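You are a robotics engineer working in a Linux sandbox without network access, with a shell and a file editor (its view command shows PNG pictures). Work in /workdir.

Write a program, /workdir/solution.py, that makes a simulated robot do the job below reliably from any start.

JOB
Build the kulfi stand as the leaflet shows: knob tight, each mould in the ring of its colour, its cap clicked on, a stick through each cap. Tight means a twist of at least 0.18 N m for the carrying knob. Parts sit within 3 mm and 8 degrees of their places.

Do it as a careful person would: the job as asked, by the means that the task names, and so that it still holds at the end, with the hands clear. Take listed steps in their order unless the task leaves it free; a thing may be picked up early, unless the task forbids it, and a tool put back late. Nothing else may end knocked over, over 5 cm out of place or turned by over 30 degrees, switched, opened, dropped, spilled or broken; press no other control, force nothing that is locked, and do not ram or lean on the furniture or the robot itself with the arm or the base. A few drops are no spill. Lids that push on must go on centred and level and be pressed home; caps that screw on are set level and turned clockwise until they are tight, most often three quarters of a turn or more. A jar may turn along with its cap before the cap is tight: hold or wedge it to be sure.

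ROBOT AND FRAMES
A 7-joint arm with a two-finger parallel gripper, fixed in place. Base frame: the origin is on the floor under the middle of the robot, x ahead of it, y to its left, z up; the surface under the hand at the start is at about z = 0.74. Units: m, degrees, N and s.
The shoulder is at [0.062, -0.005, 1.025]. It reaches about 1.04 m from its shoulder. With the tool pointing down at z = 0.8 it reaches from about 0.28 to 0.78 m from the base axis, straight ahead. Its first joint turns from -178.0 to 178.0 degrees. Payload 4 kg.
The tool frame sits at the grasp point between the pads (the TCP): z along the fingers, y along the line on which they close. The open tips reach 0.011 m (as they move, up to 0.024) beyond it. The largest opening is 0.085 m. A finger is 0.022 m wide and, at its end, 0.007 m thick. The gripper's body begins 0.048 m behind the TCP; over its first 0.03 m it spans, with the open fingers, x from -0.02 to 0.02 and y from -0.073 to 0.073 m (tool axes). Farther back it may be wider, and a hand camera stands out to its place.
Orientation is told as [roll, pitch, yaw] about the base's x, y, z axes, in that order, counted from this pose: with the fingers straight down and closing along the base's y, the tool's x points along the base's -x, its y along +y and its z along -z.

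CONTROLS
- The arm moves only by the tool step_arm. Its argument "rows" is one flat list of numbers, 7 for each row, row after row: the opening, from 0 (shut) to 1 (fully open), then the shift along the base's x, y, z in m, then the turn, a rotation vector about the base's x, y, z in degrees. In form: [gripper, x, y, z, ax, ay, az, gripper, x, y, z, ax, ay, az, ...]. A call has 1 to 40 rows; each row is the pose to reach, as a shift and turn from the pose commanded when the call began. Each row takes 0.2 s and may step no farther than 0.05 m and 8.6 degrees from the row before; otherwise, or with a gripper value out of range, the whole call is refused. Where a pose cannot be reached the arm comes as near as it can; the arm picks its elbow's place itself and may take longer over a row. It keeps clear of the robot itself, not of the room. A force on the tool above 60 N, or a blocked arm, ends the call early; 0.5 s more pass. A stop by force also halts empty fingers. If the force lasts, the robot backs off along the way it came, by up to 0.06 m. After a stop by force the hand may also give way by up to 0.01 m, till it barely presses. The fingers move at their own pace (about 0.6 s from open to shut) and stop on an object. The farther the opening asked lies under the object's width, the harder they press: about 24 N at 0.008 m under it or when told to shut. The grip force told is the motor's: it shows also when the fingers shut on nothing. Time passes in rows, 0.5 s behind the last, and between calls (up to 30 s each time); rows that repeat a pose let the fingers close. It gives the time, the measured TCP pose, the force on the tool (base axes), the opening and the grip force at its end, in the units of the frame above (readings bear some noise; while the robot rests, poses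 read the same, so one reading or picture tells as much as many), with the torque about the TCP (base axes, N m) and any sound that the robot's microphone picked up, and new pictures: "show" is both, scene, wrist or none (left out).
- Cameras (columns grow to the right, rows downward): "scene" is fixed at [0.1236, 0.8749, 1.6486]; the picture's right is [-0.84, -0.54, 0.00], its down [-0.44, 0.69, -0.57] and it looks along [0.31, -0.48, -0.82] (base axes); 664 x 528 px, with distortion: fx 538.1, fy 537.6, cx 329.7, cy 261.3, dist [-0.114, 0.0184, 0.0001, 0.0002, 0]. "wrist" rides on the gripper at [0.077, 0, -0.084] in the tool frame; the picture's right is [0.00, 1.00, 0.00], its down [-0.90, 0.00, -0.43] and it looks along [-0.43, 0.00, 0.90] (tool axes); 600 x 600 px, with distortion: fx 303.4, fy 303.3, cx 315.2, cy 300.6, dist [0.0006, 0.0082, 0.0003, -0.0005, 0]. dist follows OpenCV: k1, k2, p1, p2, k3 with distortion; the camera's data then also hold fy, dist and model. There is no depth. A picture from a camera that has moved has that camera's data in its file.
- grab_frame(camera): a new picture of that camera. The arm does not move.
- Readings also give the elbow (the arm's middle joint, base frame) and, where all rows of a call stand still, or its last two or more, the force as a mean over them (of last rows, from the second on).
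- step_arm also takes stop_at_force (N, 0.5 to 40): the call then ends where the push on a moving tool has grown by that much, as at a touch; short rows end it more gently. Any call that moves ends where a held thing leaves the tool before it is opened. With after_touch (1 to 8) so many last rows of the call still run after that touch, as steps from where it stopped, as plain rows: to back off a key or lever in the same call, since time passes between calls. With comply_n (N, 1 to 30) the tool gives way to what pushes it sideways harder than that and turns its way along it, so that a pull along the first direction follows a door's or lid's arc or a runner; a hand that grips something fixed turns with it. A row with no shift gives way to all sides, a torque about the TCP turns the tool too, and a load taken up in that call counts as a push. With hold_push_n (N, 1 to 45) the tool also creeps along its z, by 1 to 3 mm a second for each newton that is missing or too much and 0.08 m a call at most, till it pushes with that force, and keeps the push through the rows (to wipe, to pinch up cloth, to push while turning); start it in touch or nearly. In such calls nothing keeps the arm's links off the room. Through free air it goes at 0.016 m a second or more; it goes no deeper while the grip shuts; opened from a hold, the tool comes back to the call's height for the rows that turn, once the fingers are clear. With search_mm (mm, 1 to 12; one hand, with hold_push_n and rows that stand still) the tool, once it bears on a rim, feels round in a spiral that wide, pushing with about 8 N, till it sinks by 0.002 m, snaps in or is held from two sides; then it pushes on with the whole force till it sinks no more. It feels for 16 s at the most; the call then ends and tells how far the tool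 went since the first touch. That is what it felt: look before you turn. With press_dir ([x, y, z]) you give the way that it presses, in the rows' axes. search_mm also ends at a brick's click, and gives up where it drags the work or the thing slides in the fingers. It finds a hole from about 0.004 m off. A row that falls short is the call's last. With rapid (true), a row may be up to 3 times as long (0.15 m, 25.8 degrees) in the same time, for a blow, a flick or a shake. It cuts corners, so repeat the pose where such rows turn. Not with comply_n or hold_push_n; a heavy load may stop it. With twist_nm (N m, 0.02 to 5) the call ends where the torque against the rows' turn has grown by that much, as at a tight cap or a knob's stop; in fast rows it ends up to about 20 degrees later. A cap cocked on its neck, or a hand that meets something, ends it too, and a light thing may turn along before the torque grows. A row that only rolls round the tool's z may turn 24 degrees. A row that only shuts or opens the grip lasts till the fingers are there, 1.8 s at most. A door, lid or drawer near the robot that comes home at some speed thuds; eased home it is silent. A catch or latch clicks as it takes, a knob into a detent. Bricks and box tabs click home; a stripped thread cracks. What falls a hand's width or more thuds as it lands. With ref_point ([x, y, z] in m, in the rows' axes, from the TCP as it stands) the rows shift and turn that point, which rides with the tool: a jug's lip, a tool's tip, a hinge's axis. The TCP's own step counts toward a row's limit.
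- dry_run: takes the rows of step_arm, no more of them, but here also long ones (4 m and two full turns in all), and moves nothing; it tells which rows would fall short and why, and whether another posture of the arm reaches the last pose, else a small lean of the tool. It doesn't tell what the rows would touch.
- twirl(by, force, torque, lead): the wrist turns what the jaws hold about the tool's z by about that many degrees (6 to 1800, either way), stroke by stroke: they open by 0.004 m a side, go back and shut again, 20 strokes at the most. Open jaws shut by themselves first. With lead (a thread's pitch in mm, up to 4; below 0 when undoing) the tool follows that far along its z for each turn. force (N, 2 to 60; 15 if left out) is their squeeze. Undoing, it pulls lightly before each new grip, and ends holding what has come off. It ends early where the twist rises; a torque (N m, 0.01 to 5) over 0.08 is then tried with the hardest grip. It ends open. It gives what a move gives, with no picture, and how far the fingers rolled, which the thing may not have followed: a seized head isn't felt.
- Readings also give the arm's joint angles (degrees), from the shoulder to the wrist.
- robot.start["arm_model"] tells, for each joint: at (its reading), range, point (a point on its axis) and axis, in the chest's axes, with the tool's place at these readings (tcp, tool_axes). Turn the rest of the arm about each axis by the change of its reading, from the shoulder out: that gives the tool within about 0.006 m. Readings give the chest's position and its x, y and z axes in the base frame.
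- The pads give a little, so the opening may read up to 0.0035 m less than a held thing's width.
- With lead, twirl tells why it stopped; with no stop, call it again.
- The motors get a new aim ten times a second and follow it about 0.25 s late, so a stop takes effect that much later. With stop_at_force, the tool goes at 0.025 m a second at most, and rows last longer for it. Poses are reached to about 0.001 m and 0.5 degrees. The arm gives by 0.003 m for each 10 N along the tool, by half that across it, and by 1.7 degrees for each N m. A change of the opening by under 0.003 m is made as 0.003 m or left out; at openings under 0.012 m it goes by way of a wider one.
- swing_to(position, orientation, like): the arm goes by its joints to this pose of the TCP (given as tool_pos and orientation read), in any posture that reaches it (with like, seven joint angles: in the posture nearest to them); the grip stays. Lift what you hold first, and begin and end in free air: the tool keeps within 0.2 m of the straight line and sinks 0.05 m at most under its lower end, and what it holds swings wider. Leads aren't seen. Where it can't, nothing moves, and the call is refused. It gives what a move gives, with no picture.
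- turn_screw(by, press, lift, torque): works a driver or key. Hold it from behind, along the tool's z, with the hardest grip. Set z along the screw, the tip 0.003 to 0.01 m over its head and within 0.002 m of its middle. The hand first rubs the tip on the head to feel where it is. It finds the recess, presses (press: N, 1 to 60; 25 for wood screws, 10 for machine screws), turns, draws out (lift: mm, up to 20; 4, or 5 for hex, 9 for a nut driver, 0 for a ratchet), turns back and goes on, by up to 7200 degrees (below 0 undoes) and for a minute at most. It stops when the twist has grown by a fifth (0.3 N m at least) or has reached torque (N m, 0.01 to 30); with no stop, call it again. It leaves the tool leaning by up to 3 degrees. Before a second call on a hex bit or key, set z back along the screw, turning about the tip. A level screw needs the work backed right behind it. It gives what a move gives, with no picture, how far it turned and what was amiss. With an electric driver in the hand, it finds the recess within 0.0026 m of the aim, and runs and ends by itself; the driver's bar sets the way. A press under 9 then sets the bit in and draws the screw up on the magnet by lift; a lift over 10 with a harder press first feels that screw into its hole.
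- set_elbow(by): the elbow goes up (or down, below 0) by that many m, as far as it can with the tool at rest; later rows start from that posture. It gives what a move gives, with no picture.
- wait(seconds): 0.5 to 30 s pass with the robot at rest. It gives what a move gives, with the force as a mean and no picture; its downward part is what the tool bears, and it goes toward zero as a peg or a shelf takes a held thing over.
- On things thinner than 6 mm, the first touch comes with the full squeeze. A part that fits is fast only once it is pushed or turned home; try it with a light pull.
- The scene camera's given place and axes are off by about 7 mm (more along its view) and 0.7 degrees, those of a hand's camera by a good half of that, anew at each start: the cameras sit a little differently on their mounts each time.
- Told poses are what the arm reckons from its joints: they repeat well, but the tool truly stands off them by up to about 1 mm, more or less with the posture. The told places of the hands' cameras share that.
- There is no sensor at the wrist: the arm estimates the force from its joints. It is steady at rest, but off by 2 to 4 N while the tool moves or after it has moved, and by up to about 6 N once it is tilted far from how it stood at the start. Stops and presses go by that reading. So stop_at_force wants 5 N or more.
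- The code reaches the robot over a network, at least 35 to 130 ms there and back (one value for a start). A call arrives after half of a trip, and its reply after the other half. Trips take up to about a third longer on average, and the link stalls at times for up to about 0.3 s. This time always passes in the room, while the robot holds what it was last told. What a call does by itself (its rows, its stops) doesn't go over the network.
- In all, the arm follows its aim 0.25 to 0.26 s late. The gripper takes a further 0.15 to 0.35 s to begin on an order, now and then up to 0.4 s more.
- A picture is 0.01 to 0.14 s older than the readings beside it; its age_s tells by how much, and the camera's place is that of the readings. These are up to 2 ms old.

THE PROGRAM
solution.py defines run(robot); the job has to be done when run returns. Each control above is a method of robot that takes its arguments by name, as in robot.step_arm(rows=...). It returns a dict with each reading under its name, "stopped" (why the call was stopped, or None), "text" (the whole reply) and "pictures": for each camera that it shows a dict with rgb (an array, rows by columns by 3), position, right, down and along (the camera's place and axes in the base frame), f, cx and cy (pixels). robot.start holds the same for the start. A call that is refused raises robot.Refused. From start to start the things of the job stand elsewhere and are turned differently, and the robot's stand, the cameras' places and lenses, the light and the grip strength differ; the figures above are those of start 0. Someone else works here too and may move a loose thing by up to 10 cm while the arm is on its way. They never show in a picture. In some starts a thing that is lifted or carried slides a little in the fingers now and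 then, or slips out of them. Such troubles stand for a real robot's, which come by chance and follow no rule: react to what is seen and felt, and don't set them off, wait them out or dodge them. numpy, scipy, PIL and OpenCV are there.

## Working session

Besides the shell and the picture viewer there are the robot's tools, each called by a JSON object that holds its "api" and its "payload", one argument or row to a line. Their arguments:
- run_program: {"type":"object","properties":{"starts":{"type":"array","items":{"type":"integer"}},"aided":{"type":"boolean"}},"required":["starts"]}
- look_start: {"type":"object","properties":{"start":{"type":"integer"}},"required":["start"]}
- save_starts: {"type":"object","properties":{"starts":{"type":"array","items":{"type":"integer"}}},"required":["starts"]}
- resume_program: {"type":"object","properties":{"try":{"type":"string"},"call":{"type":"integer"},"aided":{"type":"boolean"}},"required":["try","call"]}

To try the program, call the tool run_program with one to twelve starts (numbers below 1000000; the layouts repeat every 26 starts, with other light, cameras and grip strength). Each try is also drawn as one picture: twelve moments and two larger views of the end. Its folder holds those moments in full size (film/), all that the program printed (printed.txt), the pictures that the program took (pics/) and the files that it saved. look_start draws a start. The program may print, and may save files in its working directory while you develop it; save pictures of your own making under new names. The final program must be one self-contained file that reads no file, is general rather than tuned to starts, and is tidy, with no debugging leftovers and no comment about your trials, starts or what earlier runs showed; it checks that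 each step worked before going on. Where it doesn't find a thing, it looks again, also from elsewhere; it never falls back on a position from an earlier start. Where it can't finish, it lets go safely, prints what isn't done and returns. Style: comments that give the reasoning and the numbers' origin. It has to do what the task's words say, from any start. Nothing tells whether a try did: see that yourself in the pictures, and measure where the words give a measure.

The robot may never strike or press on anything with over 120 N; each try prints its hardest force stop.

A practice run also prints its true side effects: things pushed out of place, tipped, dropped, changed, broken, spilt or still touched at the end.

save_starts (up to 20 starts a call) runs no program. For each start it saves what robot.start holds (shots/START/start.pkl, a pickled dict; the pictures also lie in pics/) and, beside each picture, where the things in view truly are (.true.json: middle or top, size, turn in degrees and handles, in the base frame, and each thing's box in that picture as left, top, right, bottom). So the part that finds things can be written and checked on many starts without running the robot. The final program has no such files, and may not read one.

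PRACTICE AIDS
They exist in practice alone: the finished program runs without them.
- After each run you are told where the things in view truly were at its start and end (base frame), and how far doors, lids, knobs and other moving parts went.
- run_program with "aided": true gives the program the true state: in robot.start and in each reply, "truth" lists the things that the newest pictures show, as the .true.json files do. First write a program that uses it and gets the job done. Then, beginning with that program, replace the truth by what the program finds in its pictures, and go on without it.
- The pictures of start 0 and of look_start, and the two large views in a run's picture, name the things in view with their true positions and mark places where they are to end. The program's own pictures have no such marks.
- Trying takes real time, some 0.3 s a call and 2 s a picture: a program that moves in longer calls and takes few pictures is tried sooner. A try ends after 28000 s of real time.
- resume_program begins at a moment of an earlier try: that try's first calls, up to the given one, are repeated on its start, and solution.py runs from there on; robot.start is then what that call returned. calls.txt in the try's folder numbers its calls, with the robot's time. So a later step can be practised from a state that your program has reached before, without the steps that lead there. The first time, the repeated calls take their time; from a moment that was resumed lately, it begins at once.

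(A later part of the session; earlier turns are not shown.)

```bash
cd /workdir; cat src/65_scene.py src/42_parts.py src/44_hand.py; cat drop.py devlog.py
```

```text
# ---------------------------------------------------------------- what is known of the scene

class Scene:
    """Where the parts were last seen. A loose part's pose is None while it is held or lost."""

    def __init__(self):
        self.parts = parts_of_the_job()
        self.stand = self.parts[0]
        self.built = [self.stand]  # the parts that are in their places
        self.lost = dict.fromkeys(self.parts)  # the parts to be looked for, each with where to look first, or None
        self.checked = set()  # those that were seen from several sides just now
        self.holders, self.first_views = [], []
        self.area = self.ground = None

    def others(self, *without):
        names = [part.name for part in without]
        return [part for part in self.parts + self.holders if part.pose is not None and part.name not in names]

    def loose(self):
        return self.others(*self.built, *self.holders)

    def top_disc(self):
        return [part for part in self.built if part.shape.keyed][-1]

    def headroom(self, part):
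        """How far a part that has got under the stand's plate can rise."""
        disc = self.top_disc()
        points = apply(inverse(disc.pose) @ part.pose, part.shape.surface)
        top = points[norm(points[:, :2]) < disc.shape.radius + 3 * MM, 2].max(initial=-np.inf)
        return -top if top < 0 else np.inf

    def move_built(self, motion, newly_in=()):
        """Moves the stand with all that is in it, as far as a thing can move that stays flat on the table."""
        moved = motion @ self.stand.pose
        motion = pose([*moved[:2, 3], TABLE_Z], turn(Z, heading(moved[:3, 0]))) @ inverse(self.stand.pose)
        for part in (*self.built, *newly_in):
            part.pose = motion @ part.pose

    def lose(self, part):
        self.lost[part] = part.middle
        if part not in self.built:
            part.pose = None

    def locate(self, wanted, views, region, fallen=False):
        """Looks for parts in the views, the plainest first, since what is found rules out places for the rest.

        With fallen, they may also lie on the stand, and sticks and spacer on their sides.
        """
        for part in sorted(wanted, key=lambda part: [part.shape is shape for shape in (SPACER, STICK, STAND)]):
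            others = [other for other in self.others(part) if not (part.shape is STICK and other.shape is HOLDER)]
            if part is self.stand and len(self.built) > 1:
                top = self.top_disc()
                frame = find(top, views, region, self.others(*self.built), axes=[Z], highest=top.pose[2, 3] + 0.015)
                if frame is not None:
                    self.move_built(frame @ inverse(top.pose))
            else:
                axes = [Z] if part.shape in (STICK, SPACER) and not fallen else None
                frame = find(part, views, region, others, axes=axes, before=self.first_views)
                if frame is None and fallen and part.carrier in self.built:
                    frame = find_on_carrier(part, views, others)
                    if frame is None and part.shape is not STICK:
                        frame = find(part, views, region, others, highest=TABLE_Z + 0.1)
                part.pose = None if frame is None else self.grounded(part.at(frame), views)
                if frame is not None and part is self.stand:
                    self.move_built(np.eye(4))
            if frame is None:
                self.lost.setdefault(part)
                continue
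            self.lost.pop(part, None)
            self.checked.add(part)
            if stands_in_holder(part):
                self.holders = [holder_of(part)] + [holder for holder in self.holders
                                                    if norm(holder.middle - holder_of(part).middle) > 15 * MM]

    def map_ground(self, views):
        self.ground = Ground(views, self.area.grown((0.27, 0.3)), self.others())
        if len(self.holders) == 4:
            self.ground.boards = np.vstack([self.ground.boards, sockets_beside(self.holders, self.area.frame[:3, 0])])

    def grounded(self, part, views):
        """Where a fit has come out below the table or a board, it is made again with the part resting on that."""
        points = apply(part.pose, part.shape.surface)
        sunk = ((TABLE_Z if self.ground is None else self.ground.floor[self.ground.cell(points)]) - points[:, 2]).max()
        if sunk < 1 * MM:
            return part.pose
        raised, spin = part.at(shifted(part.pose, sunk * Z)), part.shape.keyed or 45 < part.tilt < 135
        log('grounded', part.name, sunk / MM)
        return track(raised, showing(raised, views) or views, (2, 2, 0, 0, 0, 2 * spin), (4, 4, 0, 0, 0, 3 * spin),
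                     self.others(part)).pose

    def update(self, views, region):
        """Checks the loose parts that the views show well, and looks for all that are lost."""
        for part in self.loose():
            near, others = showing(part, views), self.others(part)
            fit = settle(part, near, others) if len(near) > 1 else None
            if fit is not None and holds_up(fit, near, others):
                part.pose = self.grounded(fit.part, views)
                self.checked.add(part)
            elif fit is not None and fit.seen > 1.7 and region.holds(part.middle):
                log('gone', fit, paint_share(fit.part, near, others), part.name)
                self.lose(part)
        self.locate(self.lost, views, region, fallen=True)

    def confirm(self, view):
        """Gives up the loose parts that a view should show plainly, and does not."""
        for part in self.loose():
            if part not in self.checked and norm(part.middle - view.eye) < 0.3 and showing(part, [view]):
                others = self.others(part)
                match = Match.of_part(part, view, 4, others)
                if match.share > 0.7:
                    log('confirm', part, match.support(2.5).mean(), paint_share(part, [view], others))
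                    if match.support(2.5).mean() + 0.5 * paint_share(part, [view], others) < 0.55:
                        self.lose(part)

    def close_fit(self, part, views):
        """Refines a loose part's pose from close by. Height and tilt are known well from the survey's wider base."""
        others = self.others(part)
        tilt, spin = abs(wrap(part.tilt, 90)) > 0.01, part.shape.keyed or 45 < part.tilt < 135
        fit = track(part, views, (1.5, 1.5, 0.5, tilt, tilt, 2 * spin), (5, 5, 0.7, 3 * tilt, 3 * tilt, 6 * spin), others)
        log('close', fit, round(paint_share(fit.part, views, others), 2))
        least = 0.2 if part.shape is STICK else 0.4  # bamboo hardly stands out against a board
        seen, support = fit.evidence(views[-1:])  # it may have been moved since the view before
        if seen < 0.2 or support > least and paint_share(fit.part, views[-1:], others) > 0.2:
            part.pose = fit.pose
        elif part in self.checked:
            self.checked.remove(part)  # it is trusted this once
        else:
            self.lose(part)

    def follow_stand(self, views, newly_in=()):
        """Follows the stand, which any touch may shift. Its turn shows well only once the plate is on."""
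        riders = [*self.built[1:], *newly_in]
        turning = any(part.shape is PLATE for part in self.built)
        fit = track(self.stand, views, (1.5, 1.5, 0.3, 0, 0, 1.5 * turning), (6, 6, 0.3, 0, 0, 10 * turning),
                    self.others(self.stand, *riders), riders=riders)
        log('stand', fit)
        seen, support = fit.evidence(views[-1:])
        if seen > 0.4 and support > 0.3:
            self.move_built(fit.motion, newly_in)
        elif seen > 0.4 and self.stand not in self.checked:
            for part in (self.stand, *newly_in):
                self.lose(part)
            raise Setback("the stand is not where it was")

    def follow_mould(self, mould, views, newly_in=()):
        """A mould, with any cap on it. It has 1 mm of play in its ring, and can tilt about it."""
        riders = [part for part in (*self.built, *newly_in) if part.carrier is mould]
        fit = track(mould, views, (0.7, 0.7, 0.2, 0.7, 0.7, 0), (1.2, 1.2, 0.5, 3, 3, 0), self.others(mould, *riders),
                    pivot=apply(mould.pose, mould.gates[0] * Z), riders=riders)
        log('carrier', fit)
        if fit.seen > 0.2 and fit.support > 0.35 and off_seat(fit.part) < 3.5 * MM:
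            for part in (mould, *riders):
                part.pose = fit.motion @ part.pose

    def check_placed(self, part, views):
        """Looks whether a part that was left on its seat is there, or else near it."""
        tilt, spin = 1.0 * (part.shape in (MOULD, CAP, STICK)), 1.5 * (part.shape is PLATE)
        fit = track(part, views, (0.7, 0.7, 0.3, tilt, tilt, spin), (1.2, 1.2, 4, 3, 3, spin), self.others(part))
        log('placed', fit, round(off_seat(fit.part) / MM, 1))
        if fit.support < 0.3:
            self.lose(part)
        elif tilt or off_seat(fit.part) > 3 * MM:
            part.pose = fit.pose
        else:  # the post holds it better than it can be seen
            part.pose = part.pose @ pose(axes=turn(Z, fit.change[5]))


class Room:
    """How much room the hand, and what it holds, has among the things of the scene."""

    def __init__(self, scene, without=(), touched=None):
        things = [apply(part.pose, part.shape.surface) for part in scene.others(*without)]
        self.things, self.floor = np.vstack([np.zeros((0, 3)), *things]), np.zeros((0, 3))
        if scene.ground is not None:
            self.things, self.floor = np.vstack([self.things, scene.ground.clutter]), scene.ground.boards
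        if touched is not None:  # the pads may come as near to the part they grip as to the floor
            self.floor = np.vstack([self.floor, apply(touched.pose, touched.shape.surface)])

    def of_hand(self, tool, width):
        hand, back = hand_at(width), inverse(tool)
        corners = apply(tool, hand.corners)

        def distances(points):
            return hand.distances(apply(back, points[within(points, corners.reshape(-1, 3), FAR)]))

        over_floor = np.minimum(distances(self.floor), corners[..., 2].min(1) - TABLE_Z)
        if over_floor[:2].min() < 0.2 * MM or over_floor[2:].min() < 2 * MM:
            return -MM
        return distances(self.things).min()

    def of_part(self, shape, frame):
        points = apply(frame, shape.surface)
        near = np.vstack([cloud[within(cloud, points, FAR)] for cloud in (self.things, self.floor)])
        return min(shape.distance(apply(inverse(frame), near)).min(initial=FAR), points[:, 2].min() - TABLE_Z)
# The parts' sizes in mm were measured by fitting these models to close pictures from several sides.
RING_OFFSET = 36.0  # the rings' middles lie this far along both sides of the square post
RING_PLACES = [(RING_OFFSET * x, RING_OFFSET * y) for x, y in ((1, 1), (1, -1), (-1, -1), (-1, 1))]
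STAND = Shape([Solid((78, 2.5), (80, 4.4), (80, 7.4), (78, 10)), Solid((8.85, 10), (8.85, 58), square=True),
               Solid((5.9, 58), (5.9, 74.2), square=True), Solid((4.9, 74.2), (4.9, 118.2)),
               Solid((4.05, 118.2), (4.05, 132))], [mark(78, 10)])
DISH = Shape([Solid((72.9, 0), (72.9, 6.4)), Solid((13.85, 4), (13.85, 18), square=True)],
             [mark(70.25, 6.4), mark(9.6, 18, square=True)])
PLATE = Shape([Solid((79.8, 0), (79.8, 5)), Solid((12.8, 5), (12.8, 18.8))],
              [mark(6.5, 18.8, square=True)] + [mark(size, 5, at=at) for at in RING_PLACES for size in (22.5, 26.85)])
SPACER = Shape([Solid((8.85, 0), (8.85, 42.6))], [mark(size, *end) for size in (5.75, 8.42) for end in ((42.6, 1), (0, -1))])
KNOB = Shape([Solid((9.5, 0), (9.5, 13)), Solid((9.5, 13), (16.3, 17), (16.3, 29), (14.05, 32))],
             [mark(4.6, 0, -1), mark(14.05, 32)])
MOULD = Shape([Solid((10.85, 0), (20.3, 43.5), (20.3, 72))], [mark(17.55, 72)])
CAP = Shape([Solid((23.45, 0), (23.75, 11.2)), Solid((7.45, 11.2), (7.45, 18.8))],
            [mark(3.1, 18.5), mark(21, 0, -1), mark(21, 8.5, -1), mark(3.1, 8.5, -1)], hollow=(21, 8.5))
STICK = Shape([Solid((2, 0), (2.7, 1), (2.7, 124), (2, 125))])
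HOLDER = Shape([Solid((8.7, 0), (8.7, 26.5))])  # the wooden socket that a stick waits in
COLOURS = ("blue", "green", "yellow", "red")  # the plate's rings, in the order of RING_PLACES


class Part:
    """A thing of the job. Seen from any side, each of its paints lies within paint_gap of its middle."""

    def __init__(self, name, shape, paints=("edge",), paint_gap=11 * MM):
        self.name, self.shape, self.paints, self.paint_gap = name, shape, paints, paint_gap
        self.pose = self.carrier = self.seat = self.gates = None

    def on(self, carrier, height, gates, at=(0, 0)):
        """Its place in the carrier's frame, in mm. Gates are the heights where it has to get past an edge."""
        self.carrier, self.seat = carrier, pose(np.array([*at, height]) * MM)
        self.gates = (np.array(gates) - height) * MM
        return self

    @property
    def middle(self):
        return apply(self.pose, self.shape.middle)

    @property
    def tilt(self):
        return angle_between(self.pose[:3, 2], Z)

    @property
    def plain(self):
        """Whether it is of one colour all over."""
        return len(self.paints) == 1 and self.paints[0] != "edge"

    def at(self, frame):
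        other = copy.copy(self)
        other.pose = frame
        return other


def seat_of(part):
    """Where the part belongs, given where its carrier is: plumb under the carrier's edge that it meets first."""
    seat = part.carrier.pose @ part.seat
    return turned_about(seat, apply(seat, part.gates[0] * Z), shortest_turn(seat[:3, 2], Z))


def off_seat(part):
    """How far the part's middle is from its place on its carrier."""
    return norm(part.middle - apply(part.carrier.pose @ part.seat, part.shape.middle))


def is_set_on(part):
    """Whether the part sits upright over its seat and is past its first gate."""
    offset = part.pose[:3, 3] - seat_of(part)[:3, 3]
    return norm(offset[:2]) < 5 * MM and -5 * MM < offset[2] < part.gates[0] - 1.5 * MM and part.tilt < 8


def stands_in_holder(part):
    return part.shape is STICK and part.tilt < 10 and part.pose[2, 3] < BOARD_Z + 15 * MM


def holder_of(stick):
    return Part("holder", HOLDER).at(pose([*apply(stick.pose, 13 * MM * Z)[:2], BOARD_Z]))


def sockets_beside(holders, away):
    """Points on top of the four low rings and the peg that share a board with the holders. Wood on wood, they show
    too faintly to be searched for; their places (mm from the holders' middle) and sizes have 1.5 mm to spare."""
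    places = np.array([holder.pose[:3, 3] for holder in holders])
    across = cross(np.linalg.svd(places - places.mean(0))[2][0], Z)
    loops = [loop(size * MM, 9 * MM, False, (185 * MM, (52.5 - 70 * n) * MM)) for n in range(4) for size in (12.5, 19)]
    loops += [loop(6.5 * MM, height * MM, False, (0, -97.5 * MM)) for height in (8, 16)]
    board = pose(places.mean(0), turn(Z, heading(across * (across @ away))))
    return apply(board, np.vstack([points for points, _ in loops]))


def parts_of_the_job():
    """In the leaflet's order."""
    stand = Part("stand", STAND)
    dish = Part("drip dish", DISH, ("slate",), 13 * MM).on(stand, 10, (132, 58))
    plate = Part("holder plate", PLATE, COLOURS, 36 * MM).on(stand, 58, (132, 118.2, 74.2))
    spacer = Part("spacer tube", SPACER).on(stand, 76.8, (132, 118.2))
    knob = Part("knob", KNOB, ("black",), 1 * MM).on(stand, 119.4, (132,))
    moulds = [Part(f"{colour} mould", MOULD, (colour,), 1 * MM).on(plate, -44, (5, -36), at)
              for colour, at in zip(COLOURS, RING_PLACES)]
    caps = [Part(f"{colour} cap", CAP, (colour,), 1 * MM).on(mould, 64, (72,)) for colour, mould in zip(COLOURS, moulds)]
    sticks = [Part(f"stick for the {cap.name}", STICK, ("edge", "wood"), 4 * MM).on(cap, -61, (19.2,)) for cap in caps]
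    return [stand, dish, plate, spacer, knob, *moulds, *caps, *sticks]
# ---------------------------------------------------------------- the hand

FAR = 20 * MM  # room that is ample


def link_end(width):
    """A finger swings on a 57.5 mm link; this is the link's run along the tool's y and z."""
    out = width / 2 - 5.65 * MM
    return np.array([out, np.sqrt((57.5 * MM) ** 2 - out ** 2)])


def fingertip(width):
    """How far the tips reach beyond the TCP: 11 mm when open, 24 mm when nearly shut."""
    return link_end(width)[1] - 33 * MM


class Hand:
    """The gripper at one opening, with camera and wrist, as boxes with rounded edges in the tool's frame."""

    def __init__(self, width):
        self.boxes = []
        half, tip = width / 2 / MM, fingertip(width) / MM
        self.tips = np.array([[0, half + 3.6, tip], [0, -half - 3.6, tip]]) * MM
        pivot = np.array([13.2, -77.5])
        knuckle = pivot + link_end(width) / MM
        swing = heading(link_end(width)) - heading(link_end(0.0853))
        crank = [30.6, -83.5] + 31.7 * towards(swing - 6.8)[:2]
        for a, b, half_x, half_y in (((half + 3.6, tip - 37.5), (half + 3.6, tip), 11, 3.6),  # pad
                                     ((half + 9, tip - 38), (half + 5.5, tip - 5), 8, 4.5),  # its back
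                                     ((half + 9, tip - 36), (half + 30, tip - 52), 13.5, 8),  # finger joint
                                     (pivot, knuckle + 6 * unit(knuckle - pivot), 19.5, 6.5),  # inner link
                                     (crank + [0, -6], (half + 25.5, tip - 51), 13.5, 7)):  # outer link
            for side in (1, -1):
                self.add_bar([0, side * a[0], a[1]], [0, side * b[0], b[1]], half_x, half_y, rounding=3)
        self.fingers = len(self.boxes)
        self.add_bar([0, 0, -48], [0, 0, -70], 16, 22, rounding=3)  # palm
        self.add_bar([0, 0, -66], [0, 0, -90], 31, 40, rounding=5)  # its shoulders
        self.add_bar([0, 0, -66], [0, 0, -180], 38, 43, rounding=25)  # gripper's body
        self.add_bar([0, 0, -120], [0, 0, -360], 47, 47, rounding=45)  # wrist
        self.add_bar([77, 0, -83], [91, 0, -112], 18, 18, rounding=4)  # camera, with room for its mount's error
        self.add_bar([30, 0, -122], [85, 0, -100], 9, 12)  # its bracket
        self.add_bar([30, 0, -157], [82, 0, -157], 24, 50, rounding=12)  # housing above the camera
        self.add_bar([-30, 0, -127], [-63, 0, -127], 22, 20)  # plug opposite
        signs = np.array(list(itertools.product((-1, 1), repeat=3)))
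        self.corners = np.array([apply(frame, signs * (half - 0.3 * rounding)) for frame, half, rounding in self.boxes])

    def add_bar(self, a, b, half_x, half_y, rounding=0):
        a, b = np.array(a) * MM, np.array(b) * MM
        along = unit(b - a)
        x = X if a[0] == b[0] else cross(Y, along)
        frame = pose((a + b) / 2, np.array([x, cross(along, x), along]).T)
        self.boxes.append((frame, np.array([half_x * MM, half_y * MM, norm(b - a) / 2]), rounding * MM))

    def distances(self, points):
        """For each box, its distance from the nearest of the points: below zero if one is inside, FAR at most."""
        result = np.full(len(self.boxes), FAR)
        points = points[within(points, self.corners.reshape(-1, 3), FAR)]
        for index, (frame, half, rounding) in enumerate(self.boxes if len(points) else ()):
            near = points[within(points, self.corners[index], FAR + 0.3 * rounding)]
            if len(near):
                over = np.abs((near - frame[:3, 3]) @ frame[:3, :3]) - (half - rounding)
                result[index] = (norm(np.maximum(over, 0)) + np.minimum(over.max(1), 0)).min() - rounding
        return np.minimum(result, FAR)


def within(points, corners, margin):
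    return ((points > corners.min(0) - margin) & (points < corners.max(0) + margin)).all(1)


@functools.lru_cache(64)
def hand_at(width):
    return Hand(width)
_RNG = np.random.default_rng(); _DROPPED = {}
_follow = Arm.follow
def _f(self, poses, **o):
    h = B.held
    if h is not None and not o and len(poses) > 12 and h.name not in _DROPPED and gap(poses[0], poses[-1])[0] > .1:
        _DROPPED[h.name] = _RNG.random() < {STICK: .7, CAP: .35, MOULD: .25, KNOB: .3, SPACER: .4}.get(h.shape, 0)
        if _DROPPED[h.name]:
            k = int(_RNG.integers(1, min(len(poses) - 6, 16)))
            _follow(self, poses[:k]); keep = self.opening; self.opening = B.grip_width + .012; _follow(self, poses[k:k + 4]); self.opening = keep
            _p('   DROP', h.name, self.tool[:3, 3]); self.aim = self.tool
            raise Setback('dev drop')
    return _follow(self, poses, **o)
Arm.follow = _f


# ---- DEV ONLY
import pickle, time as _time, traceback as _tb
np.set_printoptions(precision=2, suppress=True, linewidth=200)
_LOG = open('log.txt', 'w'); _SNAP = []
def _p(*a): print('%6.1f' % B.arm.reply['time'], *a, file=_LOG, flush=True)
_N = {'kulfi stand': 'stand', 'carrying knob': 'knob', 'bamboo stick': 'stick'}
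def _err(part):
    T = [t for t in (_TRUTH[0] or []) if part.name.startswith(_N.get(t['name'], t['name'].replace('mould cap', 'cap')))]
    if not T: return ''
    t = min(T, key=lambda t: norm(part.middle - t['centre']))
    return 'err %s tilt %.1f/%s' % (((part.middle - t['centre']) / MM).round(1), part.tilt, t['tilt'])
_LAST = {}; _CUR = [None]; _TRUTH = [None]; _CALLS = [0]; _PICS = [0]
_call = Arm.call
def _c(self, control, **a):
    _call(self, control, **a); _CALLS[0] += 1
    if self.reply.get('pictures'):
        _TRUTH[0] = self.reply.get('truth'); _PICS[0] += 1
        for t in _TRUTH[0] or []:
            o = _LAST.get(t['name']); _LAST[t['name']] = t
            if o and o['centre'][2] > .735 and 'stick' not in t['name'] and norm(np.subtract(o['centre'], t['centre'])) > 0.004 and not (_CUR[0] or '').startswith(_N.get(t['name'], t['name'].replace('mould cap', 'cap'))):
                _p('   TRUTH moved', t['name'], o['centre'], t['centre'], t['tilt'], 'pic', _PICS[0])
    odd = [l for l in self.reply['text'].split('\n') if not re.match(r'(time|mean force|joints allow|tool_pos|orientation|force|ft_torque|width|gripper_force|joint angles|elbow|chest)', l) and 'picture' not in l and '.png' not in l and l.strip()]
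    odd = [l for l in odd if not re.match(r'(ran|Ran|done|Done)', l)]
    if odd: _p('   call', _CALLS[0], '|'.join(odd).replace('the force on the tool changed by as much as was asked','FORCE').split('; the commanded pose')[0][:300])
Arm.call = _c
def log(kind, *a):
    arm = B.arm
    if kind == 'find':
        _p('find', a[0], np.array(a[1:5]), a[5].middle.round(3) * 1000, _err(a[5]), 'pic', _PICS[0])
    elif kind == 'move':
        part, m, final = a; _CUR[0] = part.name
        _p('==', part.name, 'final' if final else 'REST', 'cost %.1f' % m.cost, '' if m is NO_MOVE else 'slant %.0f w %.0f/%.0f tcp %s' % (angle_between(m.tool[:3, 2], -Z) * np.sign(m.tool[2, 0]), m.width / MM, m.opening / MM, (m.tool[:3, 3] / MM).round()), 'call', _CALLS[0])
    elif a and isinstance(a[0], Fit):
        f = a[0]; _p('  ', kind, 'pic', _PICS[0], f.change.round(1), 'sup %.2f/%.2f seen %.1f' % (f.support, getattr(f, 'other', f).support, f.seen), _err(f.part), *a[1:])
        v = B.view; _SNAP.append((kind, _PICS[0], f.part.name, f.pose))
    elif kind == 'confirm':
        if a[1] + 0.5 * a[2] < 0.8: _p('   confirm', a[0].name, np.array(a[1:]), 'pic', _PICS[0], _err(a[0]))
    elif kind == 'at grasp':
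        _p('   at grasp', ((arm.tool - a[1])[:3, 3] / MM), 'F', arm.force)
    elif kind == 'closed':
        _p('   closed %.1f' % (arm.width / MM), arm.reply['gripper_force'], 'F', arm.force)
    elif kind == 'placed':
        p = a[0]; _p('   placed', ((inverse(p.carrier.pose @ p.seat) @ p.pose)[:3, 3] / MM).round(1), _err(p), *a[1:])
    elif kind == 'text':
        _p('   z %.1f' % ((arm.tool[2, 3] - TABLE_Z) / MM), 'F', arm.force, 'T', arm.torque, 'w %.1f' % (arm.width / MM), *a)
    else:
        _p('  ', kind, *[round(x, 2) if isinstance(x, float) else x for x in a], 'F', arm.force)
_VIEWS = []
_look = Scout.look
def _l(self):
    v = _look(self); P = self.arm.reply['pictures']['wrist']
    _VIEWS.append({k: x for k, x in P.items() if k != 'rgb'} | dict(n=_PICS[0], call=_CALLS[0], width=v.width, truth=_TRUTH[0], poses=[p.pose for p in self.scene.parts], built=[p.name for p in self.scene.built], held=self.held and (self.held.name, self.held.pose), holders=[h.pose for h in self.scene.holders]))
    return v
Scout.look = _l
_run = run
def run(robot):
    t0 = _time.process_time()
    try: _run(robot)
    except Exception as e:
        _p(_tb.format_exc()); print('EXC', repr(e)[:200])
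    finally:
        g = B.scene.ground
        pickle.dump(dict(views=_VIEWS, snaps=_SNAP, mount=B.mount.__dict__, area=B.scene.area and B.scene.area.__dict__, ground=g and g.__dict__ | dict(region=g.region.__dict__), start={k: v for k, v in robot.start.items() if k != 'pictures'}), open('dev.pkl', 'wb'))
        _p('END calls', _CALLS[0], 'pics', _PICS[0], 'cpu %.0f' % (_time.process_time() - t0))
_init = Scout.__init__
def _i(self, robot):
    global B
    B = self; _init(self, robot)
Scout.__init__ = _i
_nm = Planner.next_move
def _n(self, part):
    _VIEWS.append(dict(_VIEWS[-1] if _VIEWS else {}, n=1000 + _CALLS[0], call=_CALLS[0], poses=[p.pose for p in self.scene.parts], built=[p.name for p in self.scene.built], holders=[h.pose for h in self.scene.holders], held=None))
    return _nm(self, part)
Planner.next_move = _n
```

```bash
cd /workdir; cat sm.py lg.sh top.py t46.py res.py rv.py; ls runs/024_start52 runs/024_start52/pics | head -20
```

```text
import sys,glob,re,numpy as np
run=sys.argv[1] if len(sys.argv)>1 and sys.argv[1]!='-' else sorted(glob.glob('runs/*'))[-1][5:8]
N=int(sys.argv[2]) if len(sys.argv)>2 else 10
for d in sorted(glob.glob(f'runs/{run}_start*'),key=lambda d:int(d.split('start')[1])):
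    out=[];cur='';tw=[];pr=[]
    for l in open(d+'/log.txt'):
        l=re.sub(' +',' ',l.strip())
        if '==' in l:
            cur=l.split('== ')[1].split(' final')[0].split(' REST')[0].replace('stick for the','st')
            if 'REST' in l: out.append(l.split()[0]+' REST '+cur)
            continue
        if ' stroke ' in l: tw.append(l.split()[-1].replace('0.','.')); last=l.split()[-3]; continue
        if 'pressed' in l: pr.append(str(round(float(re.search(r'F \[(.*?)\]',l)[1].split()[2])))); continue
        m=re.search(r'err \[(.*?)\] tilt ([\d.]+)/(\d+)',l)
        bad=m and re.search(' (held|stand|carrier|placed) pic',l) and (np.abs(np.array(m[1].split(),float)*[1,1,.7]).max()>2.2 or abs(float(m[2])-float(m[3]))>3 or 'held' in l and 4<float(m[3])<60)
        if bad or re.search('SETBACK|searched|TRUTH|thud|crack|gone|Error|END|around|undone|DROP',l): out.append(f'[{cur}] '*('END' not in l)+re.sub(r' F \[.*','',l)[:140])
    print('#',d.split('start')[1],'tw',' '.join(tw[-7:]),len(tw),tw and last,'press',' '.join(pr),out[-1] if out and 'END' in out[-1] else '')
    for l in [o for o in out if 'END' not in o][:N]: print('   ',l)
#!/bin/bash
# lg.sh start from-pattern lines
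d=$(ls -d /workdir/runs/*_start$1 | tail -1); grep -v " find \|call [0-9]* stopped in row [0-9]*: FORCE$" $d/log.txt | sed 's/  */ /g' | grep -m1 -A${3:-40} -- "$2" | cut -c1-${4:-150}
from rv import *
COL={'blue':(255,80,0),'green':(0,170,0),'yellow':(0,200,230),'red':(0,0,230)}
def top(S,centre,half=0.12,tool=None,width=None,size=450,side=None,label=''):
    """orthographic plot of the believed scene; side = heading to look along"""
    im=np.full((size,size,3),255,np.uint8); k=size/2/half
    A=np.array([-Y,-X,Z]) if side is None else np.array([cross(towards(side),Z),-Z,-towards(side)])
    P=[];C=[]
    def add(p,c):
        p=(p-centre)@A.T; p=p[np.abs(p[:,2])<(half if side is not None else .5)]; P.append(p); C.extend([c]*len(p))
    if S.ground is not None: add(S.ground.boards,(140,190,220)); add(S.ground.clutter,(200,120,200))
    for p in S.others(): add(apply(p.pose,p.shape.surface),COL.get(p.name.split()[0],(40,90,140) if p.shape in(STICK,HOLDER) else (110,110,110)))
    P=np.vstack(P)
    for i in np.argsort(P[:,2]): cv2.circle(im,(int(size/2+k*P[i,0]),int(size/2+k*P[i,1])),1,C[i],-1)
    if tool is not None:
        for box in apply(tool,hand_at(width).corners)[:(6 if side is None else 99)]:
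            q=((box-centre)@A.T)[:,:2]*k+size/2; cv2.polylines(im,[cv2.convexHull(q.astype(np.int32))],True,(0,0,0),1)
    cv2.putText(im,label,(5,15),0,.5,(0,0,0),1); return im
def case(run,n,name):
    R=Run(run); S=R.scene(n); p=S.by[name]; m,f=Planner(S,R.K).next_move(p); t=None if m is NO_MOVE else m.start@m.tool
    print(run,n,name,p.middle,round(p.tilt),f,round(m.cost,1),t is not None and (round(angle_between(t[:3,2],-Z)),round(m.width/MM),round(m.opening/MM)),[(x['centre'],x['tilt']) for x in R.meta(n)['truth'] if norm(x['centre']-p.middle)<.015])
    return top(S,p.middle,tool=t,width=m.opening,label=f'{run} {n} {name}')
from top import *
def show(R,S,p):
    t=time.time(); m,f=Planner(S,R.K).next_move(p)
    print(p.name,p.middle,round(p.tilt),f,round(m.cost,1),m is not NO_MOVE and (round(angle_between((m.start@m.tool)[:3,2],-Z)),round(angle_between((m.goal@m.tool)[:3,2],-Z)),round(p.at(m.goal).tilt),R.K.joints(m.start@m.tool).round(),R.K.joints(m.goal@m.tool).round()),round(time.time()-t)); return m
def why(R,S,p):
    P=Planner(S,R.K); room=Room(S,[p],p); c=collections.Counter()
    for (zone,slant,place,spin),starts in grasps(p).items():
        tool=pose(axes=turn(Z,spin))@pose(pad_places(zone,slant)[0][place],tool_axes(0,slant))
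        for _,st in starts:
            T=st@tool; w=zone.width*MM
            if not np.isfinite(P.strain(T,.045)): c[zone.low,zone.limit,'reach']+=1; continue
            hits=[o.name for o in S.others() if min(hand_at(x).distances(apply(inverse(T),apply(o.pose,o.shape.surface))).min() for x in (w+.002,w+.006))<(.0002 if o is p else .001)]
            hits+=[k for k in ('clutter','boards') if hand_at(w+.006).distances(apply(inverse(T),getattr(S.ground,k))).min()<.001]
            c[zone.low,zone.limit,' '.join(hits) or ('ok' if np.isfinite(P.crowding(room,T,(w+.002,w+.006),.06)) else 'way/floor')]+=1
    print({k:v for k,v in sorted(c.items()) if k[2].count(' ')<3})
if __name__=='__main__':
  for run,n,name in (('019_start37',86,'red cap'),):
    R=Run(run); S=R.scene(n); p=S.by[name]
    p.pose=show(R,S,p).goal; show(R,S,p)
    room=Room(S,[p])
    for sl in (112.5,120,-120,-127.5,-135):
        pl,b,_=pad_places(ZONES[CAP][0],sl); i=b.argmax(); T=pose(pl[i],tool_axes(0,sl)); print(sl,pl[i],b[i].round(1),[round(apply(pose([0,0,-(CAP.surface@turn(Y,t*np.sign(sl))[2]).min()],turn(Y,t*np.sign(sl)))@T,hand_at(.048).corners)[2:,:,2].min()/MM) for t in (180,-45,-52,-57,45,52,57)])
  R=Run('019_start29'); S=R.scene(204)
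  for name in ('blue mould','yellow mould'): why(R,S,S.by[name])
"""python res.py RUN CALL 'part names,...' : solution.py that resumes after that call (a view with an empty hand) and builds these parts."""
import pickle,sys,base64,zlib,os,glob
run,call,names=sys.argv[1],int(sys.argv[2]),sys.argv[3].split(',')
d=pickle.load(open(f'runs/{run}/dev.pkl','rb')); v=[v for v in d['views'] if v['call']<=call and not v['held']][-1]
d['start'].pop('truth',None)
blob=base64.b64encode(zlib.compress(pickle.dumps(dict(d,views=None,snaps=None,v=v))))
os.system('./mk.sh')
open('solution.py','a').write(f'''
import base64, zlib
_D = pickle.loads(zlib.decompress(base64.b64decode({blob!r})))
def _build(self):
    d, v, S = _D, _D['v'], self.scene
    self.mount.__dict__.update(d['mount']); self.arm.opening = min(self.arm.width, .085)
    for p, T in zip(S.parts, v['poses']): p.pose = T
    S.built = [p for nm in v['built'] for p in S.parts if p.name == nm]; S.holders = [Part('holder', HOLDER).at(T) for T in v['holders']]
    self.fastened = set(S.built); S.lost = dict.fromkeys(p for p in S.parts if p.pose is None)
    S.area = Region(d['area']['frame'], d['area']['half'])
    g = d['ground']; G = S.ground = Ground.__new__(Ground); G.__dict__.update(g); G.region = Region(g['region']['frame'], g['region']['half'])
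    if 'floor' not in g:
        G.floor = np.where(ndimage.binary_erosion(abs(G.grid[..., 2] - BOARD_Z) < 1e-6, iterations=3), BOARD_Z, TABLE_Z)
        G.boards = np.vstack([G.boards, sockets_beside(S.holders, S.area.frame[:3, 0])])
    for p in S.lost:
        T = [t for t in v['truth'] if p.name.startswith(_N.get(t['name'], t['name'].replace('mould cap', 'cap'))) and ('stick' not in p.name or t['tilt'] > 10)]
        if T: S.lost[p] = np.array(T[0]['centre'])
    nxt = self.next_part
    def only(tries, most):
        if all(any(p.name == n for p in S.built) for n in {names!r}) or self.held is None and sum(tries.values()) > {int(sys.argv[4]) if len(sys.argv)>4 else 12}: return None
        return nxt(tries, most)
    self.next_part = only; self.assemble(TRIES)
Builder.build = _build
_run2 = run
def run(robot):
    robot.start = dict(_D['start'], **robot.step_arm(rows=[min(robot.start['width'] / .085, 1), 0, 0, 0, 0, 0, 0], show='wrist')); _run2(robot)
''')
print('resume at call',v['call'])
from dev import *
from t2 import overlay
class Run:
    def __init__(s,name):
        s.dir=sorted(glob.glob(f'/workdir/runs/{name}' if '_' in name else f'/workdir/runs/*_start{name}'))[-1]; s.d=d=pickle.load(open(s.dir+'/dev.pkl','rb')); s.m=Mount(); s.m.__dict__.update(d['mount']); s.K=Kinematics(d['start']); s.V={}
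    def meta(s,n): return [v for v in s.d['views'] if v['n']==n][0]
    def view(s,n):
        if n not in s.V:
            v=s.meta(n); s.V[n]=View(v|dict(rgb=cv2.imread(sorted(glob.glob(s.dir+'/pics/*_wrist.png'),key=lambda f:int(f.split('/')[-1].split('_')[0]))[n-1-max(w['n'] for w in s.d['views'] if w['n']<1000)])[...,::-1]),s.m,v['width'])
        return s.V[n]
    def scene(s,n):
        v=s.meta(n); S=Scene()
        for p,T in zip(S.parts,v['poses']): p.pose=T
        S.built=[p for nm in v['built'] for p in S.parts if p.name==nm]; S.holders=[Part('holder',HOLDER).at(T) for T in v['holders']]
        g=s.d['ground']
        if g: G=Ground.__new__(Ground); G.__dict__.update(g); G.region=Region(g['region']['frame'],g['region']['half']); S.ground=G
        S.area=Region(s.d['area']['frame'],s.d['area']['half']); S.by={p.name:p for p in S.parts}; return S
    def draw(s,n,size=600,centre=None,half=None,kinds=None,dots=True):
        v=s.view(n); by={p.name:p for p in parts_of_the_job()}; sn=[x for x in s.d['snaps'] if x[1]==n and (kinds is None or x[0] in kinds)]
        if half is None: c,h=np.array([300,300.]),300
        else:
            c3=apply(sn[-1][3],by[sn[-1][2]].shape.middle if centre is None else np.array(centre)*MM); c=v.project(c3); h=half*MM*v.focal[0]/norm(c3-v.eye)
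        k=size/2/h; M=np.array([[k,0,size/2-k*c[0]],[0,k,size/2-k*c[1]]]); im=cv2.warpAffine(v.rgb[...,::-1].copy(),M,(size,size),flags=cv2.INTER_CUBIC)
        im=cv2.convertScaleAbs(im,alpha=235/max(np.percentile(im,97),30))
        for j,(kind,_,name,T) in enumerate(sn if dots else []):
            p,a=by[name].shape.edges(apply(inverse(T),v.eye))
            for q in v.project(apply(T,p))*k+M[:,2]:
                if np.isfinite(q).all() and abs(q).max()<9999: cv2.circle(im,(int(q[0]*16),int(q[1]*16)),16,(255,0,255) if kind=='held' else (0,255,0),-1,cv2.LINE_AA,4)
        cv2.putText(im,str(n),(5,20),0,.6,(0,255,255),2); return im
if __name__=='__main__':
    R=Run(sys.argv[1]); ns=sys.argv[2:]; mont([R.draw(int(n),600 if len(ns)<3 else 480) for n in ns],'v/a.png',min(3,len(ns)))
runs/024_start52:
calls.txt
dev.pkl
film
film.png
log.txt
pics
printed.txt
solution.py

runs/024_start52/pics:
000_scene.json
000_scene.png
000_wrist.json
000_wrist.png
005_wrist.json
005_wrist.png
008_wrist.json
008_wrist.png
011_wrist.json
```

```bash
cd /workdir; for n in 52 58; do echo "#### $n"; grep -nE "DROP|SETBACK|==|around|find" runs/024_start$n/log.txt | tail -n +20 | cut -c1-170 | tail -60; done
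```

```text
#### 52
392:1395.2    around stick for the yellow cap F [-0.2  0.3 -2.2]
393:1409.4 find stick for the yellow cap [0.5  0.74 1.   4.  ] [632. 190. 753.] err [ 0.6 -0.7  0.4] tilt 92.0/90 pic 150
394:1409.4 == stick for the yellow cap final cost 4.2 slant 60 w 5/19 tcp [-23.   0. 124.] call 639
399:1435.2    SETBACK the stick for the yellow cap is not in the fingers F [ 0.9 -1.7  0.5]
400:1439.6    around stick for the yellow cap F [ 0.6 -1.3 -2. ]
401:1457.7 find stick for the yellow cap [0.41 0.64 0.99 4.  ] [633. 188. 754.] err [ 0.1 -0.6  0.9] tilt 90.0/90 pic 156
402:1457.7 == stick for the yellow cap REST cost 7.7 slant 90 w 5/11 tcp [-23.   0.  62.] call 661
408:1490.0    SETBACK the stick for the yellow cap has slid in the fingers F [-0.3 -0.5 -2.5]
411:1493.9    SETBACK the stick for the yellow cap has slid in the fingers F [-0.2 -1.6 -1.2]
416:1511.0 == stick for the green cap final cost inf  call 686
417:1511.0    SETBACK there is no way to grip the stick for the green cap F [-1.1  0.4 -1. ]
418:1511.0    around stick for the green cap F [-1.1  0.4 -1. ]
419:1527.6 find stick for the green cap [0.38 0.7  0.98 3.69] [611. 212. 744.] err [0.4 0.2 1.1] tilt 90.0/90 pic 167
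420:1527.6 == stick for the green cap final cost inf  call 696
421:1527.6    SETBACK there is no way to grip the stick for the green cap F [ 0.3 -0.6 -1.8]
422:1527.6    around stick for the green cap F [ 0.3 -0.6 -1.8]
423:1548.9 find stick for the green cap [0.36 0.71 1.   3.71] [611. 212. 742.] err [ 0.2  0.1 -0.9] tilt 90.0/90 pic 171
424:1548.9 == stick for the green cap final cost inf  call 705
425:1548.9    SETBACK there is no way to grip the stick for the green cap F [-1.5 -0.7 -2.9]
426:1548.9    around stick for the green cap F [-1.5 -0.7 -2.9]
427:1570.0 find stick for the green cap [0.37 0.72 1.   3.73] [611. 212. 742.] err [-0.   0.1 -0.9] tilt 90.0/90 pic 175
428:1570.0 == stick for the green cap final cost inf  call 714
429:1570.0    SETBACK there is no way to grip the stick for the green cap F [-0.3 -0.2 -2.9]
430:1570.0    around stick for the green cap F [-0.3 -0.2 -2.9]
431:1590.8 find stick for the green cap [0.36 0.72 1.   3.71] [611. 212. 742.] err [-0.2  0.1 -1.5] tilt 90.0/90 pic 179
433:1590.8 == stick for the red cap final cost 0.7 slant 0 w 5/19 tcp [  0.   0. 120.] call 723
436:1607.6    SETBACK something has been moved F [-1.  -0.1 -1. ]
437:1607.6    around stick for the red cap F [-1.  -0.1 -1. ]
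438:1621.3 find stick for the red cap [0.46 0.83 0.99 3.49] [509. 382. 742.] err [-0.1  0.1 -1.1] tilt 90.0/90 pic 185
439:1621.3 == stick for the red cap final cost 3.9 slant 45 w 5/19 tcp [-22.   0. 120.] call 738
470:1684.5    SETBACK the stick for the red cap has slid in the fingers F [-1.3 -1.  -1.6]
473:1690.8    SETBACK the stick for the red cap has slid in the fingers F [-0.8 -0.7 -2. ]
500:1721.3    SETBACK the stick for the red cap has slid in the fingers F [-1.6 -0.6 -2.1]
504:1728.1    SETBACK the stick for the red cap has slid in the fingers F [-1.5 -1.3 -2. ]
517:1750.5 == stick for the yellow cap REST cost 7.7 slant 98 w 5/19 tcp [-24.   0.  59.] call 806
525:1779.5 == stick for the yellow cap final cost 4.0 slant 45 w 5/19 tcp [-22.   0. 120.] call 822
541:1822.2 == stick for the green cap final cost inf  call 841
542:1822.2    SETBACK there is no way to grip the stick for the green cap F [ 0.9 -1.6 -0.7]
543:1822.2    around stick for the green cap F [ 0.9 -1.6 -0.7]
544:1839.2 find stick for the green cap [0.59 0.86 1.   3.69] [467. 318. 742.] err [ 0.2  0.8 -1. ] tilt 90.0/90 pic 218
545:1839.2 == stick for the green cap final cost 3.9 slant 45 w 5/19 tcp [-22.   0. 120.] call 851
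569:1906.0 == stick for the red cap final cost 0.6 slant 0 w 5/19 tcp [  0.   0. 133.] call 879
571:1916.1    SETBACK something has been moved F [-0.9 -0.6 -1.7]
572:1916.1    around stick for the red cap F [-0.9 -0.6 -1.7]
573:1928.3 find stick for the red cap [0.23 0.55 0.78 3.77] [543. 198. 748.] err [-68.  -13.6   5.2] tilt 90.0/90 pic 232
574:1928.3 == stick for the red cap final cost inf  call 890
575:1928.3    SETBACK there is no way to grip the stick for the red cap F [-1.  -0.7 -1.8]
576:1928.3    around stick for the red cap F [-1.  -0.7 -1.8]
577:1947.4 find stick for the red cap [0.45 0.7  1.   4.  ] [611. 212. 742.] err [-0.   0.2 -1.1] tilt 90.0/90 pic 236
578:1947.4 == stick for the red cap final cost inf  call 899
579:1947.4    SETBACK there is no way to grip the stick for the red cap F [-0.7 -0.3 -3.6]
580:1947.4    around stick for the red cap F [-0.7 -0.3 -3.6]
581:1968.3 find stick for the red cap [0.44 0.69 1.   4.  ] [611. 212. 742.] err [-0.2  0.1 -0.8] tilt 90.0/90 pic 240
582:1968.3 == stick for the red cap final cost inf  call 908
583:1968.3    SETBACK there is no way to grip the stick for the red cap F [-0.6 -0.9 -1.8]
584:1968.3    around stick for the red cap F [-0.6 -0.9 -1.8]
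585:1990.0 find stick for the red cap [0.44 0.67 0.99 4.  ] [611. 212. 743.] err [ 0.   0.2 -0.4] tilt 90.0/90 pic 244
586:1990.0 == stick for the yellow cap final cost 0.6 slant 0 w 5/19 tcp [  0.   0. 133.] call 917
600:2031.5 == stick for the red cap final cost inf  call 934
601:2031.5    SETBACK there is no way to grip the stick for the red cap F [-0.5  0.7 -1.5]
#### 58
266:1125.2 find stick for the blue cap [0.3  0.62 0.69 4.  ] [665. 149. 750.] err [134.8  77.  -61.7] tilt 90.0/0 pic 106
267:1125.2 == stick for the blue cap final cost inf  call 471
268:1125.2    SETBACK there is no way to grip the stick for the blue cap F [-1.6 -0.1  0.7]
269:1125.2    around stick for the blue cap F [-1.6 -0.1  0.7]
270:1145.0 find stick for the blue cap [0.28 0.61 0.59 2.  ] [752. 326. 796.] err [-6.5 21.  53.2] tilt 47.9/90 pic 110
271:1145.0 == stick for the blue cap final cost inf  call 480
272:1145.0    SETBACK there is no way to grip the stick for the blue cap F [-1.1 -0.5 -0.2]
273:1145.0    around stick for the blue cap F [-1.1 -0.5 -0.2]
274:1172.2 find stick for the blue cap [0.32 0.6  1.   3.49] [760. 311. 746.] err [1.  6.2 3.5] tilt 90.0/90 pic 114
275:1172.2 == stick for the blue cap final cost inf  call 489
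276:1172.2    SETBACK there is no way to grip the stick for the blue cap F [-0.2 -0.7  1.3]
277:1172.2    around stick for the blue cap F [-0.2 -0.7  1.3]
278:1192.5 find stick for the blue cap [0.32 0.74 1.   3.49] [759. 304. 741.] err [ 0.1 -0.8 -2.3] tilt 90.0/90 pic 118
280:1192.5 == stick for the green cap final cost 0.7 slant 4 w 5/19 tcp [ -1.   0. 121.] call 498
295:1237.7 == stick for the red cap final cost 0.5 slant 0 w 5/19 tcp [  0.   0. 120.] call 515
310:1280.7 == stick for the yellow cap final cost 0.4 slant 0 w 5/19 tcp [  0.   0. 120.] call 532
325:1318.2 == stick for the blue cap final cost inf  call 549
326:1318.2    SETBACK there is no way to grip the stick for the blue cap F [-2.2 -0.2  1. ]
327:1318.2    around stick for the blue cap F [-2.2 -0.2  1. ]
329:1338.7 find stick for the blue cap [0.34 0.76 1.   3.46] [759. 304. 740.] err [ 0.2 -0.9 -3. ] tilt 90.0/90 pic 137
331:1338.7 == stick for the blue cap final cost inf  call 559
332:1338.7    SETBACK there is no way to grip the stick for the blue cap F [-2.7  1.  -0.5]
333:1338.7    around stick for the blue cap F [-2.7  1.  -0.5]
334:1361.3 find stick for the blue cap [0.33 0.8  0.99 3.47] [759. 304. 741.] err [ 0.1 -1.  -1.9] tilt 90.0/90 pic 141
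336:1361.3 == stick for the blue cap final cost inf  call 568
337:1361.3    SETBACK there is no way to grip the stick for the blue cap F [-2.1 -0.8 -0.9]
338:1361.3    around stick for the blue cap F [-2.1 -0.8 -0.9]
339:1384.2 find stick for the blue cap [0.32 0.66 0.99 3.56] [760. 311. 744.] err [1.2 6.3 1.4] tilt 87.7/90 pic 145
340:1384.2 == stick for the blue cap REST cost 7.7 slant 90 w 5/19 tcp [-22.   0. 106.] call 577
344:1407.5    SETBACK the stick for the blue cap is not in the fingers F [ 1.  -0.2 -0.1]
346:1412.5    around stick for the blue cap F [-0.9 -1.5  0. ]
347:1429.8 find stick for the blue cap [0.34 0.72 1.   3.56] [762. 304. 741.] err [-0.6 -0.3 -2.2] tilt 90.0/90 pic 151
349:1429.8 == stick for the blue cap final cost inf  call 599
350:1429.8    SETBACK there is no way to grip the stick for the blue cap F [-2.5  0.5  0.3]
351:1429.8    around stick for the blue cap F [-2.5  0.5  0.3]
352:1449.8 find stick for the blue cap [0.34 0.7  1.   3.56] [762. 303. 741.] err [-0.6 -0.5 -1.9] tilt 90.0/90 pic 155
354:1449.8 == stick for the blue cap final cost inf  call 608
355:1449.8    SETBACK there is no way to grip the stick for the blue cap F [-1.7 -1.7  0.6]
364:1471.6    around stick for the blue cap F [-1.9 -1.9  1.3]
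365:1488.8 find stick for the blue cap [0.33 0.73 1.   3.56] [762. 304. 741.] err [-0.7 -0.4 -1.8] tilt 90.0/90 pic 163
367:1488.8 == stick for the blue cap final cost inf  call 627
368:1488.8    SETBACK there is no way to grip the stick for the blue cap F [ 0.1 -1.6  0.4]
369:1488.8    around stick for the blue cap F [ 0.1 -1.6  0.4]
370:1509.9 find stick for the blue cap [0.35 0.73 1.   3.56] [762. 303. 741.] err [-0.6 -0.6 -1.9] tilt 90.0/90 pic 167
372:1509.9 == stick for the blue cap final cost inf  call 636
373:1509.9    SETBACK there is no way to grip the stick for the blue cap F [-2.4 -0.3  1.4]
374:1509.9    around stick for the blue cap F [-2.4 -0.3  1.4]
375:1530.7 find stick for the blue cap [0.35 0.71 1.   3.56] [763. 303. 741.] err [-0.5 -0.5 -1.8] tilt 90.0/90 pic 171
377:1530.7 == stick for the blue cap final cost inf  call 645
378:1530.7    SETBACK there is no way to grip the stick for the blue cap F [-3. -1.  0.]
379:1530.7    around stick for the blue cap F [-3. -1.  0.]
380:1551.6 find stick for the blue cap [0.34 0.72 1.   3.56] [762. 303. 741.] err [-0.6 -0.6 -2.4] tilt 90.0/90 pic 175
382:1551.6 == stick for the blue cap final cost inf  call 654
383:1551.6    SETBACK there is no way to grip the stick for the blue cap F [-0.7 -1.3  1. ]
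384:1551.6    around stick for the blue cap F [-0.7 -1.3  1. ]
385:1572.4 find stick for the blue cap [0.34 0.64 1.   3.56] [762. 303. 744.] err [-0.5 -0.9  1.4] tilt 90.0/90 pic 179
386:1572.4 == stick for the green cap final cost 0.8 slant 4 w 5/19 tcp [ -1.   0. 134.] call 663
400:1614.3 == stick for the yellow cap final cost 0.6 slant 0 w 5/19 tcp [  0.   0. 133.] call 680
414:1652.1 == stick for the blue cap final cost inf  call 697
415:1652.1    SETBACK there is no way to grip the stick for the blue cap F [-0.7 -1.2  0.5]
```

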